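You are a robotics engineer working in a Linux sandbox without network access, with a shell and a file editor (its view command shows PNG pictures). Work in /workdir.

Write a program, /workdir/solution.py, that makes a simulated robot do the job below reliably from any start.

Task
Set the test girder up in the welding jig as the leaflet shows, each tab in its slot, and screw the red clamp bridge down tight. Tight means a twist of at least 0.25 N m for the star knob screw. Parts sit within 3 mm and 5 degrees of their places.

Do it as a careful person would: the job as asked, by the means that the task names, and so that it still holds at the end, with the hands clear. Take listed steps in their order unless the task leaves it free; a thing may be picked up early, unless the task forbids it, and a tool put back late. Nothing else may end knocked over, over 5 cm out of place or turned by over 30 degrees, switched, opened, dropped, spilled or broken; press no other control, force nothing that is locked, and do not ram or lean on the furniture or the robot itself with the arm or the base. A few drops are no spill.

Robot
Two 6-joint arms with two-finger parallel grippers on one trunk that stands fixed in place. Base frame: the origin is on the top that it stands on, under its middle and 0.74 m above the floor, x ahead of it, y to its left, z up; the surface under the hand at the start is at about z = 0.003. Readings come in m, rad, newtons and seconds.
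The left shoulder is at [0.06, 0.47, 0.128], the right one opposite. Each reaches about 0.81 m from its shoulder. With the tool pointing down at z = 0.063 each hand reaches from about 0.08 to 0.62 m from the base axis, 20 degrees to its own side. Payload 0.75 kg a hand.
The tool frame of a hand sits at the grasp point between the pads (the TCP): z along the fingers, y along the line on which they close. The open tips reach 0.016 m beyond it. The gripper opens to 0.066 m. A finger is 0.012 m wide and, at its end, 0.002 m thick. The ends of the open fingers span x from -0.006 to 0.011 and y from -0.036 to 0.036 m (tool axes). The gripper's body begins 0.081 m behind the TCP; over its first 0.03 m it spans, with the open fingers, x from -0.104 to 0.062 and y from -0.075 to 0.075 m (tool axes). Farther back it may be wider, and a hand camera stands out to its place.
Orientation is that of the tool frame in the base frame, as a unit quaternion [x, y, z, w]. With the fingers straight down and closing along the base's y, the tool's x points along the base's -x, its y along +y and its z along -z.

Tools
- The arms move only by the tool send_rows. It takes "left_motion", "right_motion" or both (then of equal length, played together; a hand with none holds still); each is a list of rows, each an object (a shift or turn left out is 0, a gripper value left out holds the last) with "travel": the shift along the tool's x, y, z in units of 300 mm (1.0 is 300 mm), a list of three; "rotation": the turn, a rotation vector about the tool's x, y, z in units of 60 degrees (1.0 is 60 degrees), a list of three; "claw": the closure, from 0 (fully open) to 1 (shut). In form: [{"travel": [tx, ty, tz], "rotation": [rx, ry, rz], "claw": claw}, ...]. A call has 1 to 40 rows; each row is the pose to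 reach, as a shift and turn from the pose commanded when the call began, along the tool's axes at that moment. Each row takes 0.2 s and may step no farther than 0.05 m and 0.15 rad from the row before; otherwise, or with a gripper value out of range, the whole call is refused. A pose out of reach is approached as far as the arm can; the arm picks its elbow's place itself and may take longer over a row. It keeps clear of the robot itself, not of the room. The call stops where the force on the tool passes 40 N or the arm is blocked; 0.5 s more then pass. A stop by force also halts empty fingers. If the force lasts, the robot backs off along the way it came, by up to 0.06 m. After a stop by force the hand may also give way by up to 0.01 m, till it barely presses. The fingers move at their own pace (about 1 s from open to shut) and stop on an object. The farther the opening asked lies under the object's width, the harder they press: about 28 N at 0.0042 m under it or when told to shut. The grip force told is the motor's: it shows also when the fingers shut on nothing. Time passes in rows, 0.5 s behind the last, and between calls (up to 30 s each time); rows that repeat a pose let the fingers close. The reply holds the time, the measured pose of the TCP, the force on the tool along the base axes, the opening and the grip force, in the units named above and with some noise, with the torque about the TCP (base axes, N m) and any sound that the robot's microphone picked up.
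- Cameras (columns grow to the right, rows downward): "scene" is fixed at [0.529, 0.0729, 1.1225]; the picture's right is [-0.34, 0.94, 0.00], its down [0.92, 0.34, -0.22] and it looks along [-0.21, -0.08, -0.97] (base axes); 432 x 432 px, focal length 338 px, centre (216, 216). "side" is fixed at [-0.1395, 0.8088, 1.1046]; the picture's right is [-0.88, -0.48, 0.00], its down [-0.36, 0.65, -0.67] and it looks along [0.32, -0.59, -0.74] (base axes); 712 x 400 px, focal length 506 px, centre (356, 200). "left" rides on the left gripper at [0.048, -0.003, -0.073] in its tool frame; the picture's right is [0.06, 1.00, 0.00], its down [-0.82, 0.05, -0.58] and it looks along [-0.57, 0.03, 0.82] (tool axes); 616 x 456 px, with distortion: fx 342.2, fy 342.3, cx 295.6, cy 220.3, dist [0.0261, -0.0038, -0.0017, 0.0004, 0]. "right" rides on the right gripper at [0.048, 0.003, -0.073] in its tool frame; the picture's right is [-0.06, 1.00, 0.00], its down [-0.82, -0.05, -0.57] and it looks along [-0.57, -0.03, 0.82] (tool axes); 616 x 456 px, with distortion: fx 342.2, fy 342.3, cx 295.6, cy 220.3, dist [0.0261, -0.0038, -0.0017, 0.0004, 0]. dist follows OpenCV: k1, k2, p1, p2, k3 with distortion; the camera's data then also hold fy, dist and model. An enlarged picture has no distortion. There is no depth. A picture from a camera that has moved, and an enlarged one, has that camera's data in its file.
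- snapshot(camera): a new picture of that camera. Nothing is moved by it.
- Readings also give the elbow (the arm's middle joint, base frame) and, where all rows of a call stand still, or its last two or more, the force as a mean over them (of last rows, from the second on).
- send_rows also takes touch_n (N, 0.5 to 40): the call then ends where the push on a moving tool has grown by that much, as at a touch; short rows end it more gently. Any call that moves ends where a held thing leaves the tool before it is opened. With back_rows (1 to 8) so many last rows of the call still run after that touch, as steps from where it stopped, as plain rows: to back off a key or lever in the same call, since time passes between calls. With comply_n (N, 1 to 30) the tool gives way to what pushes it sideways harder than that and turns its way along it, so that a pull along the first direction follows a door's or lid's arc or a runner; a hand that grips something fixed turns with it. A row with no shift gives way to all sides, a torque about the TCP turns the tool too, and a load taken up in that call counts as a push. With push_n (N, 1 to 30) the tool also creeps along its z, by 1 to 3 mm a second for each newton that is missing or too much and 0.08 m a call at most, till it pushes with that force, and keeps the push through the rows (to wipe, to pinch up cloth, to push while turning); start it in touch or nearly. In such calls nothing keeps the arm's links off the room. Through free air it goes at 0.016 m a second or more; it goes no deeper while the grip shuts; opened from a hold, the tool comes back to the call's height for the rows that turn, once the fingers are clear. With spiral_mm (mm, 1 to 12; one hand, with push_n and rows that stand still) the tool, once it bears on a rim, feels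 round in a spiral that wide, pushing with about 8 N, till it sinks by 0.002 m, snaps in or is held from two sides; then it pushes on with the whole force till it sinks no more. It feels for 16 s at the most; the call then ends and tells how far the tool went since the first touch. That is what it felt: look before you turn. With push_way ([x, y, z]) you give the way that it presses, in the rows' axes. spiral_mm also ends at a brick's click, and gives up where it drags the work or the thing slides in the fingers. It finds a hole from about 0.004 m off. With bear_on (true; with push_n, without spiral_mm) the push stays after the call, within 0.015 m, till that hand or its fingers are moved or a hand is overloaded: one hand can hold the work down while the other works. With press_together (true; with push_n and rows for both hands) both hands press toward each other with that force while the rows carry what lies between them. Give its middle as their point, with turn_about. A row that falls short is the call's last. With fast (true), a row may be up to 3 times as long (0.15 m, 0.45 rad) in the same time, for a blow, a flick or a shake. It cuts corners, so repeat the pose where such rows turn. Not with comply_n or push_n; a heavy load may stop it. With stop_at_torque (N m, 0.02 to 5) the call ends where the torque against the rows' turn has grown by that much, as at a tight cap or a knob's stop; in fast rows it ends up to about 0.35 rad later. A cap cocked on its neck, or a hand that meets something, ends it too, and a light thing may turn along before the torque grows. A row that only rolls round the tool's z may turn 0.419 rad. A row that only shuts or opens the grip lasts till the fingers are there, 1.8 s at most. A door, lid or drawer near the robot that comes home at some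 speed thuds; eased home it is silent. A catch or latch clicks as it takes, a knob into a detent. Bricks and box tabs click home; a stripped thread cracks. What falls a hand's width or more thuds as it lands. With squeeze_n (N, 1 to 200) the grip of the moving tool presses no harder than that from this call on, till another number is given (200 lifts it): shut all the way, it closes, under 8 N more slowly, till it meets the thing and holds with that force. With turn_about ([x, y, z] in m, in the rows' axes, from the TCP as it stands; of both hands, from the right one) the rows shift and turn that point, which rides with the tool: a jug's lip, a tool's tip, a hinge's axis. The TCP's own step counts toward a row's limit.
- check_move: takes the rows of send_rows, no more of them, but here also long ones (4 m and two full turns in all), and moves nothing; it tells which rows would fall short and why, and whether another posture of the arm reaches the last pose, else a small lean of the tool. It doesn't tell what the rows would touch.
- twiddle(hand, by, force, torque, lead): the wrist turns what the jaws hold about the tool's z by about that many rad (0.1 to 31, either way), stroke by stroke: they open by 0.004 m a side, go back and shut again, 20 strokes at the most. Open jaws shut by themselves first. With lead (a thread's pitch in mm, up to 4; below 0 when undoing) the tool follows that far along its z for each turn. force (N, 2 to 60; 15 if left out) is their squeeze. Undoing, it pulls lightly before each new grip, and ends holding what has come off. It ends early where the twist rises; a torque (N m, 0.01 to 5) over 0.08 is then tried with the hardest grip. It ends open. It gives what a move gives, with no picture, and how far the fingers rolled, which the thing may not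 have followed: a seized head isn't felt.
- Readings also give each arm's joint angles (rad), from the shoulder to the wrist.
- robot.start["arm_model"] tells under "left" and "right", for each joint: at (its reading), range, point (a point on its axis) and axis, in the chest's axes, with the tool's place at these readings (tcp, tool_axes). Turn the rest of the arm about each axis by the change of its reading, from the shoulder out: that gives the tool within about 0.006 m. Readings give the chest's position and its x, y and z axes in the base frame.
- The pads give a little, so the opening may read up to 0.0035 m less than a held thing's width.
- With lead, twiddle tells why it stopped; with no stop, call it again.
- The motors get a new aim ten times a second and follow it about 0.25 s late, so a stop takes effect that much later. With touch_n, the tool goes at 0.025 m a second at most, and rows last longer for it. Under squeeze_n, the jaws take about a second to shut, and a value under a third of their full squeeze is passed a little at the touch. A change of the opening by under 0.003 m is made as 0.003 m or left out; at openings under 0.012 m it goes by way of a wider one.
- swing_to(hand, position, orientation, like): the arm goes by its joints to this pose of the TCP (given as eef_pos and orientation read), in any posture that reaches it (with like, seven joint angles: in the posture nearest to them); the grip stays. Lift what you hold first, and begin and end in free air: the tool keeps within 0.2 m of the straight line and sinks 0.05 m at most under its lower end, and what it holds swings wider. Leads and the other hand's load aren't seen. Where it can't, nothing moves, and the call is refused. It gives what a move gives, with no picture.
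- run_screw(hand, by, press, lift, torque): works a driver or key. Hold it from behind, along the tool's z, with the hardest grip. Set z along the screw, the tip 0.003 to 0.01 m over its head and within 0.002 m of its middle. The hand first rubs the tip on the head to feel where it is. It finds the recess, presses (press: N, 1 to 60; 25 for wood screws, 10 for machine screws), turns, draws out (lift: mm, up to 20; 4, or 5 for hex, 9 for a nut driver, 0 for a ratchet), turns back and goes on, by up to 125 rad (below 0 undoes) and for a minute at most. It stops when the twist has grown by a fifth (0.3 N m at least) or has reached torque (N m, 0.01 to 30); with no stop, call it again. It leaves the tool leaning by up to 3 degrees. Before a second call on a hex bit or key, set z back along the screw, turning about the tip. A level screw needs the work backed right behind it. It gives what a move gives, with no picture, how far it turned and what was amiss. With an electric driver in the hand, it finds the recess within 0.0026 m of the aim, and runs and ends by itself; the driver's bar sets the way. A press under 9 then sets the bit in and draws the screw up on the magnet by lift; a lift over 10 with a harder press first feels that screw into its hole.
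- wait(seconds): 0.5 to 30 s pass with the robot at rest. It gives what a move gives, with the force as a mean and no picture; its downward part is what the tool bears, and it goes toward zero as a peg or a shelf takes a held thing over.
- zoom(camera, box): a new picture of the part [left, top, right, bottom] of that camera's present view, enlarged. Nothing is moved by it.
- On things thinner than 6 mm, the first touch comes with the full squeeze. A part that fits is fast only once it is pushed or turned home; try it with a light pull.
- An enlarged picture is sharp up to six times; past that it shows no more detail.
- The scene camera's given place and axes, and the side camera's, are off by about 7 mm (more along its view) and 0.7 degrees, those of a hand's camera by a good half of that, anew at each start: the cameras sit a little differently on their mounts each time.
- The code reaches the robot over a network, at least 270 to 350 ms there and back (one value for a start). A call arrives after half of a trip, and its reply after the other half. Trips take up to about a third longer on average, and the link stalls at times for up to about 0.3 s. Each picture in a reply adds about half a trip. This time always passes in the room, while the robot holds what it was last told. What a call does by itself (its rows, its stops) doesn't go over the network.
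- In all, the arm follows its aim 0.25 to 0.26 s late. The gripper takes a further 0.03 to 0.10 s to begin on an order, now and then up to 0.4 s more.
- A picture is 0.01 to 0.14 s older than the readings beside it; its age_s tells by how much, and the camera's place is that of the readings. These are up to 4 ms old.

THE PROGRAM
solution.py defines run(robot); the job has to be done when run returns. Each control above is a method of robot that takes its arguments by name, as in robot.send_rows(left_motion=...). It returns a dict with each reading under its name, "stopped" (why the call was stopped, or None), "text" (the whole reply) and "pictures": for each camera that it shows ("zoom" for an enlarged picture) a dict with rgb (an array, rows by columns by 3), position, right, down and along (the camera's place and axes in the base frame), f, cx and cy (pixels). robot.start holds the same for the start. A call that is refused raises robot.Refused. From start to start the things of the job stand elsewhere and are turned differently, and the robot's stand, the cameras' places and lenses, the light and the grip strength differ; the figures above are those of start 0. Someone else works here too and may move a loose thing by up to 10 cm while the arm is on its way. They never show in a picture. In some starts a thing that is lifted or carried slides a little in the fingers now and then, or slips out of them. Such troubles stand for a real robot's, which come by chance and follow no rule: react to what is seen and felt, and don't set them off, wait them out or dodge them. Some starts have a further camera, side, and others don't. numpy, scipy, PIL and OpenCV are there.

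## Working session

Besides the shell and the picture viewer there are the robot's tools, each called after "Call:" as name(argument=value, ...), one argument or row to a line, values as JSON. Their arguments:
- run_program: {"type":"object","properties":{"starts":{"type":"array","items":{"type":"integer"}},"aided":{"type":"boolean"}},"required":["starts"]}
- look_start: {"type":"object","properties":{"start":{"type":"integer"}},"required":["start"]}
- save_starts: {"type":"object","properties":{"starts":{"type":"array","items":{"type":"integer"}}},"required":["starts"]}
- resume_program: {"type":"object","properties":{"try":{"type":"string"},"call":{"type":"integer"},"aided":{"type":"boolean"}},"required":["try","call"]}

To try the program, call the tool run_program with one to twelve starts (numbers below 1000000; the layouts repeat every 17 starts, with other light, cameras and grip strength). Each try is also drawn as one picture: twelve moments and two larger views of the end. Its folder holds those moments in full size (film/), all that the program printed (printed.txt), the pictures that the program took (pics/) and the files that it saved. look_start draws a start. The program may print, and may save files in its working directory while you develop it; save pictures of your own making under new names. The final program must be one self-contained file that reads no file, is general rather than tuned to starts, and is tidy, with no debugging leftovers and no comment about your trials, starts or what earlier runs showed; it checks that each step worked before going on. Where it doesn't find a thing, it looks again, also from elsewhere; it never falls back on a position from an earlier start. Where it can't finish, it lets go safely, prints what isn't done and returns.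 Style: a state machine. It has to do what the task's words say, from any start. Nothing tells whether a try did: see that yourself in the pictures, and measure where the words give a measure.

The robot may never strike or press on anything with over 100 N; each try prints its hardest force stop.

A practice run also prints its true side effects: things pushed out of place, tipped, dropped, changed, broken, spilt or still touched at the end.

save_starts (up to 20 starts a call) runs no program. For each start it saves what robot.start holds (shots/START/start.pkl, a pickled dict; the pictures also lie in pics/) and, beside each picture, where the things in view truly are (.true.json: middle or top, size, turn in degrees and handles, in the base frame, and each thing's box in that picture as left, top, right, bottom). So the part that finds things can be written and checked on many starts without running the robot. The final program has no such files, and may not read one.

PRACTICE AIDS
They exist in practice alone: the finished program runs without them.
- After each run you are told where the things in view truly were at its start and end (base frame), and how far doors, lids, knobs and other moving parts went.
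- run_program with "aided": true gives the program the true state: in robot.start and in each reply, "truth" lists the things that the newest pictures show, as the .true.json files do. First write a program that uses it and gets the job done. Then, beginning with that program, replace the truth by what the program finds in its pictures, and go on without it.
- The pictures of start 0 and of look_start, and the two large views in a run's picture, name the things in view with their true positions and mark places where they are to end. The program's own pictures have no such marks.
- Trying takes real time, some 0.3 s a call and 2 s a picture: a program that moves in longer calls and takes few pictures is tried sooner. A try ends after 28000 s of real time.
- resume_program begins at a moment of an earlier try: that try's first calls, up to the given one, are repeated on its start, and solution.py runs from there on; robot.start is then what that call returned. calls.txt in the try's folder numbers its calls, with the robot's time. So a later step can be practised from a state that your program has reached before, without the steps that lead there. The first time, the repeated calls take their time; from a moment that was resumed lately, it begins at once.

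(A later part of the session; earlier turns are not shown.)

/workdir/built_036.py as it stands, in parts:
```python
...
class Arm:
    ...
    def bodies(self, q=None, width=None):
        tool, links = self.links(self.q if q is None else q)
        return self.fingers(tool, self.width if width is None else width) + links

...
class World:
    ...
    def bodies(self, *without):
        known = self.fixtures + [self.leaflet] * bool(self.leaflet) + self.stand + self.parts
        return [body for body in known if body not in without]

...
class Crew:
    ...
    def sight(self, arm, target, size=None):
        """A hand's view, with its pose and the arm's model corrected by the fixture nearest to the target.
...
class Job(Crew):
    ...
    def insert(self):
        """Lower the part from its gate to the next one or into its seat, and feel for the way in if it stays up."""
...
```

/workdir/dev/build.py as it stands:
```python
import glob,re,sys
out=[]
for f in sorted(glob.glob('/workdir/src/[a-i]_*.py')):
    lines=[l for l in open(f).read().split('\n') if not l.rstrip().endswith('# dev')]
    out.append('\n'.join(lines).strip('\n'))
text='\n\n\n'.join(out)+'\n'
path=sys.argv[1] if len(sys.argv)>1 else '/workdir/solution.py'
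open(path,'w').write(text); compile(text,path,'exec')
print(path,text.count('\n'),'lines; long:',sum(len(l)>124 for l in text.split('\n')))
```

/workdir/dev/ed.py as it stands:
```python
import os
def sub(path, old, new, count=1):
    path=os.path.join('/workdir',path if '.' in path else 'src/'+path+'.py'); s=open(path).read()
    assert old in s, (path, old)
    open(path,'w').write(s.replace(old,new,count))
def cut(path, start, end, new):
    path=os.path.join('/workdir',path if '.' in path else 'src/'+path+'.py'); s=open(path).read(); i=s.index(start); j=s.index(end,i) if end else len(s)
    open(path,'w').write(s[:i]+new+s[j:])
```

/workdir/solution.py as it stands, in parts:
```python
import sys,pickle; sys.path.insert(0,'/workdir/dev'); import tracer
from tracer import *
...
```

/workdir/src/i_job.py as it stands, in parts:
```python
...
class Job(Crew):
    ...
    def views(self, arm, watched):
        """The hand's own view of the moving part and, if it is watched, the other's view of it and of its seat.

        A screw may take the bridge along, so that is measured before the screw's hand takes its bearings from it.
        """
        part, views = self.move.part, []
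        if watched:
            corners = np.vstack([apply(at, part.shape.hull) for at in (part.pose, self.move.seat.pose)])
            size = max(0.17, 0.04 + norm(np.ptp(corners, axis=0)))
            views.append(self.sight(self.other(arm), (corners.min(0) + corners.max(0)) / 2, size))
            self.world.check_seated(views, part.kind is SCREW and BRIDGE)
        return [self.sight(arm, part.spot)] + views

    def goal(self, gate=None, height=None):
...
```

```bash
cd /workdir && cat > /tmp/e.py <<'E'
import sys; sys.path.insert(0,'/workdir/dev')
from ed import *
sub('i_job','''        return [self.sight(arm, part.spot)] + views
''','''        own = self.sight(arm, part.spot)
        for view in views:
            view.blind[2:] = arm.bodies()
        return [own] + views
''')
E
python /tmp/e.py; grep -n "blind" src/*.py | cut -c1-140; python dev/build.py && python dev/unused.py solution.py; grep -nE "open\(|pickle|/workdir|truth|# dev" solution.py; python -c "import solution"; rm -rf __pycache__; cp solution.py built_040.py; cp -r src src_v14; diff built_036.py built_040.py | grep -c '^[<>]'
```

```text
src/d_vision.py:44:        self.blind = []
src/d_vision.py:98:        for bodies, grown in ((self.blind, 1.5 * MM), (others, -0.25 * MM)):
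src/e_arm.py:21:        view.pose, view.blind = eye, []
src/e_arm.py:105:        view.blind[:2] = self.fingers(self.tool(view.q), self.width)
src/e_arm.py:201:        view.blind = self.fingers(view.pose @ inv(self.eye), self.width)
src/g_plan.py:96:            lens.blind = arm.fingers(lens.pose @ inv(arm.eye), OPEN)
src/h_crew.py:64:        view.blind = [body for arm in self.arms for body in arm.bodies()]
src/h_crew.py:86:        view.blind += self.other(arm).bodies()
src/i_job.py:253:            view.blind[2:] = arm.bodies()
/workdir/solution.py 3372 lines; long: 0
dups []
65
```

Call:
run_program(
  starts=[304,305,306,307,308,309,310,311],
)

```text
start 304: the program ran to its end; ended at 2563 s after 1212 calls; force stops 3, the hardest at 40 N; side effects: none; picture: runs/040_start304/film.png
truly, at the start (base frame, m): dark bottom flange middle [0.226, 0.485, 0.023], turned -90.0 degrees; bright top flange middle [0.316, 0.485, 0.023], turned -90.0 degrees; long web plate middle [0.385, 0.485, 0.04], turned -90.0 degrees; narrow stiffener middle [0.452, 0.597, 0.037], turned -90.0 degrees; narrow stiffener middle [0.452, 0.552, 0.037], turned -90.0 degrees; narrow stiffener middle [0.452, 0.507, 0.037], turned -90.0 degrees; narrow stiffener middle [0.452, 0.462, 0.037], turned -90.0 degrees; girder end plate middle [0.452, 0.417, 0.037], turned -90.0 degrees; girder end plate middle [0.452, 0.372, 0.037], turned -90.0 degrees; yellow stop disc middle [0.089, 0.04, 0.017], turned -105.0 degrees; yellow stop disc middle [0.454, 0.05, 0.017], turned 17.0 degrees; yellow stop disc middle [0.115, -0.079, 0.017], turned 27.0 degrees; yellow stop disc middle [0.369, -0.31, 0.017], turned 26.0 degrees; yellow stop disc middle [0.422, 0.225, 0.017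], turned 154.0 degrees; yellow stop disc middle [0.591, -0.156, 0.017], turned -1.0 degrees; brass earth stud middle [0.452, -0.099, 0.058], turned -90.0 degrees
truly, at the end (base frame, m): dark bottom flange middle [0.279, 0.149, 0.033], turned -90.0 degrees; bright top flange middle [0.279, 0.148, 0.099], turned -90.0 degrees; long web plate middle [0.279, 0.149, 0.066], turned -90.0 degrees; narrow stiffener middle [0.263, 0.12, 0.063], turned 90.0 degrees; narrow stiffener middle [0.264, 0.176, 0.063], turned 90.0 degrees; narrow stiffener middle [0.295, 0.176, 0.063], turned -90.0 degrees; narrow stiffener middle [0.295, 0.121, 0.063], turned -90.0 degrees; girder end plate middle [0.279, 0.053, 0.063], turned -90.0 degrees; girder end plate middle [0.279, 0.245, 0.063], turned -90.0 degrees; yellow stop disc middle [0.328, 0.225, 0.027], turned -179.0 degrees; yellow stop disc middle [0.328, 0.075, 0.027], turned 3.0 degrees; yellow stop disc middle [0.228, 0.225, 0.027], turned -3.0 degrees; yellow stop disc middle [0.278, 0.025, 0.027], turned 56.0 degrees; yellow stop disc middle [0.278, 0.275, 0.027], turned 77.0 degrees; yellow stop disc middle [0.228, 0.075, 0.027], turned 61.0 degrees; brass earth stud middle [0.328, 0.025, 0.042], turned -59.0 degrees
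Trouble: the stop disc is no longer where it was
Trouble: the left arm stopped: stopped in row 5 (left hand): the held thing left the tool; the commanded pose is now the measured one
Trouble: the left arm stopped: stopped in row 6 (left hand): the held thing left the tool; the commanded pose is now the measured one
Trouble: the left arm stopped: out of reach
Trouble: the right arm stopped: stopped in row 5 (right hand): the force on the tool passed its limit at 40 N (the readings are from after the stop); the commanded pose is now the measured one
Trouble: the right arm stopped: stopped in row 5 (right hand): the force on the tool passed its limit at 40 N (the readings are from after the stop); the commanded pose is now the measured one
Trouble: the right arm stopped: stopped in row 31 (right hand): the held thing left the tool; the commanded pose is now the measured one
Trouble: the left arm stopped: stopped in row 5 (left hand): the force on the tool passed its limit at 40 N (the readings are from after the stop); the commanded pose is now the measured one
Trouble: the left arm stopped: stopped in row 8 (left hand): the held thing left the tool; the commanded pose is now the measured one
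The girder is set up and clamped.

start 305: the program ran to its end; ended at 1130 s after 513 calls; force stops 0; side effects: none; picture: runs/040_start305/film.png
truly, at the start (base frame, m): dark bottom flange middle [0.226, 0.485, 0.023], turned -90.0 degrees; bright top flange middle [0.316, 0.485, 0.023], turned -90.0 degrees; long web plate middle [0.385, 0.485, 0.04], turned -90.0 degrees; narrow stiffener middle [0.452, 0.597, 0.037], turned -90.0 degrees; narrow stiffener middle [0.452, 0.552, 0.037], turned -90.0 degrees; narrow stiffener middle [0.452, 0.507, 0.037], turned -90.0 degrees; narrow stiffener middle [0.452, 0.462, 0.037], turned -90.0 degrees; girder end plate middle [0.452, 0.417, 0.037], turned -90.0 degrees; girder end plate middle [0.452, 0.372, 0.037], turned -90.0 degrees; yellow stop disc middle [0.352, -0.032, 0.017], turned 85.0 degrees; yellow stop disc middle [0.223, -0.296, 0.017], turned -12.0 degrees; yellow stop disc middle [0.409, -0.353, 0.017], turned 149.0 degrees; yellow stop disc middle [0.1, -0.241, 0.017], turned 94.0 degrees; yellow stop disc middle [0.402, 0.112, 0.017], turned 151.0 degrees; yellow stop disc middle [0.375, -0.251, 0.023], turned -90.0 degrees; brass earth stud middle [0.452, -0.099, 0.058], turned -90.0 degrees
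truly, at the end (base frame, m): dark bottom flange middle [0.226, 0.485, 0.023], turned -90.0 degrees; bright top flange middle [0.316, 0.485, 0.023], turned -90.0 degrees; long web plate middle [0.385, 0.485, 0.04], turned -90.0 degrees; narrow stiffener middle [0.452, 0.597, 0.037], turned -90.0 degrees; narrow stiffener middle [0.452, 0.552, 0.037], turned -90.0 degrees; narrow stiffener middle [0.452, 0.507, 0.037], turned -90.0 degrees; narrow stiffener middle [0.452, 0.462, 0.037], turned -90.0 degrees; girder end plate middle [0.452, 0.417, 0.037], turned -90.0 degrees; girder end plate middle [0.452, 0.372, 0.037], turned -90.0 degrees; yellow stop disc middle [0.328, 0.225, 0.027], turned 118.0 degrees; yellow stop disc middle [0.328, 0.075, 0.027], turned -54.0 degrees; yellow stop disc middle [0.228, 0.075, 0.027], turned -126.0 degrees; yellow stop disc middle [0.228, 0.225, 0.027], turned 8.0 degrees; yellow stop disc middle [0.278, 0.275, 0.027], turned 147.0 degrees; yellow stop disc middle [0.278, 0.025, 0.027], turned -31.0 degrees; brass earth stud middle [0.328, 0.025, 0.042], turned -60.0 degrees
Trouble: the right arm stopped: stopped in row 5 (right hand): the held thing left the tool; the commanded pose is now the measured one
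Trouble: the stop disc is no longer where it was
Trouble: the left arm stopped: out of reach
Trouble: the left arm stopped: out of reach
Trouble: the left arm stopped: out of reach
Trouble: the left arm stopped: out of reach
Trouble: the left arm stopped: out of reach
Trouble: the left arm stopped: out of reach
Trouble: the left arm stopped: out of reach
Trouble: the left arm stopped: out of reach
Trouble: the left arm stopped: out of reach
Trouble: the left arm stopped: out of reach
Trouble: the left arm stopped: out of reach
Trouble: the left arm stopped: out of reach
Not done: 1 x bottom flange not set; 1 x web not set; 4 x stiffener not set; 2 x end plate not set; 1 x top flange not set; 1 x clamp bridge not set; 2 x star knob screw not set; 2 x star knob screw not tight

start 306: the program ran to its end; ended at 2091 s after 999 calls; force stops 0; side effects: none; picture: runs/040_start306/film.png
truly, at the start (base frame, m): dark bottom flange middle [0.226, 0.335, 0.023], turned -90.0 degrees; bright top flange middle [0.316, 0.335, 0.023], turned -90.0 degrees; long web plate middle [0.385, 0.335, 0.04], turned -90.0 degrees; narrow stiffener middle [0.452, 0.447, 0.037], turned -90.0 degrees; narrow stiffener middle [0.452, 0.402, 0.037], turned -90.0 degrees; narrow stiffener middle [0.452, 0.357, 0.037], turned -90.0 degrees; narrow stiffener middle [0.452, 0.312, 0.037], turned -90.0 degrees; girder end plate middle [0.452, 0.267, 0.037], turned -90.0 degrees; girder end plate middle [0.452, 0.222, 0.037], turned -90.0 degrees; yellow stop disc middle [0.084, -0.136, 0.017], turned 58.0 degrees; yellow stop disc middle [0.586, -0.384, 0.017], turned -176.0 degrees; yellow stop disc middle [0.214, -0.43, 0.017], turned -158.0 degrees; yellow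 stop disc middle [0.302, -0.494, 0.017], turned 121.0 degrees; yellow stop disc middle [0.456, -0.096, 0.017], turned 162.0 degrees; yellow stop disc middle [0.58, -0.317, 0.017], turned 161.0 degrees; brass earth stud middle [0.452, -0.249, 0.058], turned -90.0 degrees
truly, at the end (base frame, m): dark bottom flange middle [0.278, 0.0, 0.033], turned -90.0 degrees; bright top flange middle [0.278, 0.0, 0.099], turned -90.0 degrees; long web plate middle [0.278, 0.0, 0.066], turned -90.0 degrees; narrow stiffener middle [0.294, 0.028, 0.063], turned -90.0 degrees; narrow stiffener middle [0.262, -0.028, 0.063], turned -91.0 degrees; narrow stiffener middle [0.293, -0.028, 0.063], turned -90.0 degrees; narrow stiffener middle [0.262, 0.028, 0.063], turned 90.0 degrees; girder end plate middle [0.278, 0.096, 0.063], turned -90.0 degrees; girder end plate middle [0.278, -0.096, 0.063], turned -90.0 degrees; yellow stop disc middle [0.278, 0.125, 0.027], turned -17.0 degrees; yellow stop disc middle [0.228, -0.075, 0.027], turned -87.0 degrees; yellow stop disc middle [0.278, -0.125, 0.027], turned -114.0 degrees; yellow stop disc middle [0.328, -0.075, 0.027], turned -180.0 degrees; yellow stop disc middle [0.328, 0.075, 0.027], turned 177.0 degrees; yellow stop disc middle [0.228, 0.075, 0.027], turned -110.0 degrees; brass earth stud middle [0.328, -0.125, 0.042], turned -62.0 degrees
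The girder is set up and clamped.

start 307: the program ran to its end; ended at 2390 s after 1074 calls; force stops 0; side effects: none; picture: runs/040_start307/film.png
truly, at the start (base frame, m): dark bottom flange middle [0.226, 0.485, 0.023], turned -90.0 degrees; bright top flange middle [0.316, 0.485, 0.023], turned -90.0 degrees; long web plate middle [0.385, 0.485, 0.04], turned -90.0 degrees; narrow stiffener middle [0.452, 0.597, 0.037], turned -90.0 degrees; narrow stiffener middle [0.452, 0.552, 0.037], turned -90.0 degrees; narrow stiffener middle [0.452, 0.507, 0.037], turned -90.0 degrees; narrow stiffener middle [0.452, 0.462, 0.037], turned -90.0 degrees; girder end plate middle [0.452, 0.417, 0.037], turned -90.0 degrees; girder end plate middle [0.452, 0.372, 0.037], turned -90.0 degrees; yellow stop disc middle [0.137, 0.057, 0.017], turned -103.0 degrees; yellow stop disc middle [0.102, -0.268, 0.017], turned 12.0 degrees; yellow stop disc middle [0.202, -0.346, 0.017], turned 136.0 degrees; yellow stop disc middle [0.408, 0.256, 0.017], turned -24.0 degrees; yellow stop disc middle [0.113, -0.178, 0.017], turned 92.0 degrees; yellow stop disc middle [0.171, -0.272, 0.017], turned 100.0 degrees; brass earth stud middle [0.452, -0.099, 0.058], turned -90.0 degrees
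truly, at the end (base frame, m): dark bottom flange middle [0.279, 0.149, 0.033], turned -90.0 degrees; bright top flange middle [0.279, 0.15, 0.099], turned 90.0 degrees; long web plate middle [0.279, 0.149, 0.066], turned 90.0 degrees; narrow stiffener middle [0.263, 0.121, 0.063], turned -90.0 degrees; narrow stiffener middle [0.263, 0.177, 0.063], turned -90.0 degrees; narrow stiffener middle [0.295, 0.121, 0.063], turned -90.0 degrees; narrow stiffener middle [0.294, 0.177, 0.063], turned -90.0 degrees; girder end plate middle [0.279, 0.053, 0.063], turned -90.0 degrees; girder end plate middle [0.279, 0.245, 0.063], turned -89.0 degrees; yellow stop disc middle [0.328, 0.225, 0.027], turned -148.0 degrees; yellow stop disc middle [0.278, 0.025, 0.027], turned -17.0 degrees; yellow stop disc middle [0.328, 0.075, 0.027], turned 15.0 degrees; yellow stop disc middle [0.278, 0.275, 0.027], turned -38.0 degrees; yellow stop disc middle [0.228, 0.225, 0.027], turned 3.0 degrees; yellow stop disc middle [0.228, 0.075, 0.027], turned -79.0 degrees; brass earth stud middle [0.328, 0.025, 0.042], turned -46.0 degrees
Trouble: the left arm stopped: out of reach
Trouble: the star knob screw is no longer where it was
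The girder is set up and clamped.

start 308: the program ran to its end; ended at 2465 s after 1109 calls; force stops 0; side effects: none; picture: runs/040_start308/film.png
truly, at the start (base frame, m): dark bottom flange middle [0.226, 0.385, 0.023], turned -90.0 degrees; bright top flange middle [0.318, 0.384, 0.023], turned -93.0 degrees; long web plate middle [0.385, 0.385, 0.04], turned -90.0 degrees; narrow stiffener middle [0.452, 0.497, 0.037], turned -90.0 degrees; narrow stiffener middle [0.452, 0.452, 0.037], turned -90.0 degrees; narrow stiffener middle [0.452, 0.407, 0.037], turned -90.0 degrees; narrow stiffener middle [0.452, 0.362, 0.037], turned -90.0 degrees; girder end plate middle [0.452, 0.317, 0.037], turned -90.0 degrees; girder end plate middle [0.452, 0.272, 0.037], turned -90.0 degrees; yellow stop disc middle [0.434, 0.054, 0.017], turned 115.0 degrees; yellow stop disc middle [0.057, -0.154, 0.017], turned -110.0 degrees; yellow stop disc middle [0.538, -0.239, 0.017], turned -77.0 degrees; yellow stop disc middle [0.095, -0.043, 0.017], turned -69.0 degrees; yellow stop disc middle [0.451, -0.038, 0.017], turned -2.0 degrees; yellow stop disc middle [0.316, -0.439, 0.017], turned -130.0 degrees; brass earth stud middle [0.452, -0.199, 0.058], turned -90.0 degrees
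truly, at the end (base frame, m): dark bottom flange middle [0.278, 0.049, 0.033], turned -90.0 degrees; bright top flange middle [0.278, 0.049, 0.099], turned -90.0 degrees; long web plate middle [0.278, 0.049, 0.066], turned -90.0 degrees; narrow stiffener middle [0.294, 0.077, 0.063], turned -90.0 degrees; narrow stiffener middle [0.294, 0.021, 0.063], turned -90.0 degrees; narrow stiffener middle [0.262, 0.077, 0.063], turned 90.0 degrees; narrow stiffener middle [0.262, 0.021, 0.063], turned -90.0 degrees; girder end plate middle [0.278, -0.047, 0.063], turned -90.0 degrees; girder end plate middle [0.278, 0.145, 0.063], turned -90.0 degrees; yellow stop disc middle [0.328, 0.125, 0.027], turned 100.0 degrees; yellow stop disc middle [0.228, 0.125, 0.027], turned 160.0 degrees; yellow stop disc middle [0.328, -0.025, 0.027], turned -108.0 degrees; yellow stop disc middle [0.278, 0.175, 0.027], turned -100.0 degrees; yellow stop disc middle [0.228, -0.025, 0.027], turned 57.0 degrees; yellow stop disc middle [0.278, -0.075, 0.027], turned -85.0 degrees; brass earth stud middle [0.328, -0.075, 0.042], turned -60.0 degrees
Trouble: the left arm stopped: stopped in row 5 (left hand): the held thing left the tool; the commanded pose is now the measured one
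The girder is set up and clamped.

start 309: the program ran to its end; ended at 2187 s after 1055 calls; force stops 0; side effects: none; picture: runs/040_start309/film.png
truly, at the start (base frame, m): dark bottom flange middle [0.226, 0.385, 0.023], turned -90.0 degrees; bright top flange middle [0.316, 0.385, 0.023], turned -90.0 degrees; long web plate middle [0.385, 0.385, 0.04], turned -90.0 degrees; narrow stiffener middle [0.452, 0.497, 0.037], turned -90.0 degrees; narrow stiffener middle [0.452, 0.452, 0.037], turned -90.0 degrees; narrow stiffener middle [0.452, 0.407, 0.037], turned -90.0 degrees; narrow stiffener middle [0.452, 0.362, 0.037], turned -90.0 degrees; girder end plate middle [0.452, 0.317, 0.037], turned -90.0 degrees; girder end plate middle [0.452, 0.272, 0.037], turned -90.0 degrees; yellow stop disc middle [0.035, -0.136, 0.017], turned -95.0 degrees; yellow stop disc middle [0.44, -0.055, 0.017], turned -67.0 degrees; yellow stop disc middle [0.352, -0.138, 0.017], turned -109.0 degrees; yellow stop disc middle [0.417, 0.135, 0.017], turned 49.0 degrees; yellow stop disc middle [0.17, -0.075, 0.017], turned 42.0 degrees; yellow stop disc middle [0.471, -0.437, 0.017], turned 117.0 degrees; brass earth stud middle [0.452, -0.199, 0.058], turned -90.0 degrees
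truly, at the end (base frame, m): dark bottom flange middle [0.277, 0.05, 0.033], turned -90.0 degrees; bright top flange middle [0.277, 0.05, 0.099], turned -90.0 degrees; long web plate middle [0.278, 0.05, 0.066], turned -90.0 degrees; narrow stiffener middle [0.293, 0.078, 0.063], turned -89.0 degrees; narrow stiffener middle [0.293, 0.022, 0.063], turned -90.0 degrees; narrow stiffener middle [0.262, 0.078, 0.063], turned 90.0 degrees; narrow stiffener middle [0.262, 0.022, 0.063], turned 90.0 degrees; girder end plate middle [0.277, -0.046, 0.063], turned -90.0 degrees; girder end plate middle [0.277, 0.146, 0.063], turned -90.0 degrees; yellow stop disc middle [0.278, 0.175, 0.027], turned 176.0 degrees; yellow stop disc middle [0.228, -0.025, 0.027], turned -6.0 degrees; yellow stop disc middle [0.328, -0.025, 0.027], turned -110.0 degrees; yellow stop disc middle [0.328, 0.125, 0.027], turned 35.0 degrees; yellow stop disc middle [0.228, 0.125, 0.027], turned -48.0 degrees; yellow stop disc middle [0.278, -0.075, 0.027], turned 0.0 degrees; brass earth stud middle [0.328, -0.075, 0.042], turned -75.0 degrees
Trouble: the stop disc is no longer where it was
The girder is set up and clamped.

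start 310: the program ran to its end; ended at 2572 s after 1185 calls; force stops 0; side effects: none; picture: runs/040_start310/film.png
truly, at the start (base frame, m): dark bottom flange middle [0.176, 0.185, 0.023], turned -90.0 degrees; bright top flange middle [0.266, 0.185, 0.023], turned -90.0 degrees; long web plate middle [0.335, 0.185, 0.04], turned -90.0 degrees; narrow stiffener middle [0.402, 0.297, 0.037], turned -90.0 degrees; narrow stiffener middle [0.402, 0.252, 0.037], turned -90.0 degrees; narrow stiffener middle [0.402, 0.207, 0.037], turned -90.0 degrees; narrow stiffener middle [0.402, 0.162, 0.037], turned -90.0 degrees; girder end plate middle [0.402, 0.117, 0.037], turned -90.0 degrees; girder end plate middle [0.402, 0.072, 0.037], turned -90.0 degrees; yellow stop disc middle [0.357, -0.074, 0.017], turned -39.0 degrees; yellow stop disc middle [0.5, -0.501, 0.017], turned 94.0 degrees; yellow stop disc middle [0.375, -0.333, 0.017], turned -15.0 degrees; yellow stop disc middle [0.276, -0.328, 0.021], turned 1.0 degrees; yellow stop disc middle [0.576, -0.476, 0.017], turned 173.0 degrees; yellow stop disc middle [0.277, -0.678, 0.017], turned 4.0 degrees; brass earth stud middle [0.402, -0.399, 0.058], turned -90.0 degrees
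truly, at the end (base frame, m): dark bottom flange middle [0.229, -0.149, 0.033], turned -90.0 degrees; bright top flange middle [0.228, -0.148, 0.099], turned 90.0 degrees; long web plate middle [0.228, -0.149, 0.066], turned 90.0 degrees; narrow stiffener middle [0.244, -0.177, 0.063], turned 89.0 degrees; narrow stiffener middle [0.213, -0.121, 0.063], turned 90.0 degrees; narrow stiffener middle [0.213, -0.177, 0.063], turned 90.0 degrees; narrow stiffener middle [0.244, -0.121, 0.063], turned -90.0 degrees; girder end plate middle [0.229, -0.245, 0.063], turned -90.0 degrees; girder end plate middle [0.228, -0.053, 0.063], turned -89.0 degrees; yellow stop disc middle [0.178, -0.225, 0.027], turned -39.0 degrees; yellow stop disc middle [0.278, -0.225, 0.027], turned 141.0 degrees; yellow stop disc middle [0.228, -0.275, 0.027], turned -44.0 degrees; yellow stop disc middle [0.178, -0.075, 0.027], turned -162.0 degrees; yellow stop disc middle [0.278, -0.075, 0.027], turned -113.0 degrees; yellow stop disc middle [0.228, -0.025, 0.027], turned 19.0 degrees; brass earth stud middle [0.278, -0.275, 0.042], turned -60.0 degrees
The girder is set up and clamped.

start 311: the program ran to its end; ended at 1978 s after 844 calls; force stops 0; side effects: none; picture: runs/040_start311/film.png
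truly, at the start (base frame, m): dark bottom flange middle [0.226, 0.385, 0.023], turned -90.0 degrees; bright top flange middle [0.32, 0.385, 0.023], turned -90.0 degrees; long web plate middle [0.385, 0.385, 0.04], turned -90.0 degrees; narrow stiffener middle [0.452, 0.497, 0.037], turned -90.0 degrees; narrow stiffener middle [0.452, 0.452, 0.037], turned -90.0 degrees; narrow stiffener middle [0.452, 0.407, 0.037], turned -90.0 degrees; narrow stiffener middle [0.452, 0.362, 0.037], turned -90.0 degrees; girder end plate middle [0.452, 0.317, 0.037], turned -90.0 degrees; girder end plate middle [0.452, 0.272, 0.037], turned -90.0 degrees; yellow stop disc middle [0.641, -0.192, 0.017], turned 68.0 degrees; yellow stop disc middle [0.471, 0.069, 0.017], turned 2.0 degrees; yellow stop disc middle [0.464, -0.097, 0.017], turned 97.0 degrees; yellow stop disc middle [0.34, -0.465, 0.017], turned -14.0 degrees; yellow stop disc middle [0.113, -0.267, 0.017], turned -76.0 degrees; yellow stop disc middle [0.234, -0.342, 0.017], turned -66.0 degrees; brass earth stud middle [0.452, -0.199, 0.058], turned -90.0 degrees
truly, at the end (base frame, m): dark bottom flange middle [0.278, 0.049, 0.033], turned -90.0 degrees; bright top flange middle [0.278, 0.049, 0.099], turned -90.0 degrees; long web plate middle [0.278, 0.049, 0.066], turned -90.0 degrees; narrow stiffener middle [0.294, 0.021, 0.063], turned -90.0 degrees; narrow stiffener middle [0.294, 0.077, 0.063], turned -90.0 degrees; narrow stiffener middle [0.262, 0.077, 0.063], turned 90.0 degrees; girder end plate middle [0.278, -0.047, 0.063], turned -90.0 degrees; girder end plate middle [0.278, 0.145, 0.063], turned -90.0 degrees; yellow stop disc middle [0.278, 0.175, 0.027], turned 108.0 degrees; yellow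 stop disc middle [0.328, 0.125, 0.027], turned -14.0 degrees; yellow stop disc middle [0.328, -0.025, 0.027], turned 129.0 degrees; yellow stop disc middle [0.278, -0.075, 0.027], turned 46.0 degrees; yellow stop disc middle [0.228, 0.125, 0.027], turned -167.0 degrees; yellow stop disc middle [0.228, -0.025, 0.027], turned -83.0 degrees; brass earth stud middle [0.328, -0.075, 0.042], turned -62.0 degrees; red clamp bridge middle [0.278, 0.049, 0.073], turned 90.0 degrees
Trouble: the star knob screw is not where it should be in the fingers
Trouble: there is no free way for the right arm
Trouble: a pose is out of the right arm's reach
Trouble: a pose is out of the right arm's reach
Trouble: there is no free way for the right arm
Trouble: there is no free way for the right arm
Trouble: there is no free way for the right arm
Trouble: there is no free way for the right arm
Trouble: there is no free way for the right arm
Trouble: there is no free way for the right arm
Trouble: there is no free way for the right arm
Trouble: there is no free way for the right arm
Trouble: there is no free way for the right arm
Not done: 1 x star knob screw not set; 2 x star knob screw not tight
```

```bash
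cd /workdir; grep -l "out of reach" runs/*/log.txt | tail -20; grep -h "out of reach" runs/03*/log.txt | cut -c1-420 | head -8; sed -n 330,400p runs/040_start305/calls.txt | tr '\n' '|'; python dev/pc.py 040_start305 6 310 330 440 1
```

```text
runs/020_start58/log.txt
runs/023_start86/log.txt
runs/023_start93/log.txt
runs/031_start42/log.txt
 322   864    call send_rows {} None left hand out of reach, approached as far as the arm can: row 4 (row 4: the arm would meet the robot's body; short by 0.003 m and 0.0 rad)
 323   865 !! TROUBLE the left arm stopped: out of reach
330 757.1 s snapshot|331 762.8 s send_rows|332 767.9 s send_rows|333 773.1 s send_rows|334 773.4 s zoom|335 774.0 s snapshot|336 776.8 s send_rows|337 778.7 s send_rows|338 780.6 s send_rows|339 782.5 s send_rows|340 784.1 s send_rows|341 784.5 s zoom|342 785.1 s snapshot|343 787.2 s send_rows|344 788.6 s send_rows|345 791.1 s send_rows|346 791.4 s zoom|347 792.0 s snapshot|348 799.7 s send_rows|349 800.0 s snapshot|350 803.4 s send_rows|351 804.4 s send_rows|352 804.8 s snapshot|353 808.6 s send_rows|354 812.8 s send_rows|355 814.6 s send_rows|356 816.6 s send_rows|357 817.9 s send_rows|358 819.0 s swing_to|359 820.8 s wait|360 821.9 s send_rows|361 824.1 s send_rows|362 827.0 s send_rows|363 827.4 s snapshot|364 830.8 s send_rows|365 831.8 s send_rows|366 832.2 s snapshot|367 835.9 s send_rows|368 837.9 s send_rows|369 839.8 s send_rows|370 841.1 s send_rows|371 842.2 s swing_to|372 844.1 s wait|373 845.2 s send_rows|374 847.4 s send_rows|375 850.0 s send_rows|376 850.3 s snapshot|377 853.5 s send_rows|378 854.7 s send_rows|379 855.1 s snapshot|380 859.3 s send_rows|381 863.6 s send_rows|382 867.8 s send_rows|383 870.0 s send_rows|384 872.1 s send_rows|385 873.5 s send_rows|386 874.7 s swing_to|387 876.6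 s wait|388 877.8 s send_rows|389 880.0 s send_rows|390 882.4 s send_rows|391 883.5 s send_rows|392 883.9 s snapshot|393 887.2 s send_rows|394 888.2 s send_rows|395 888.6 s snapshot|396 892.3 s send_rows|397 894.4 s send_rows|398 896.3 s send_rows|399 897.6 s send_rows|400 898.7 s swing_to|21
```

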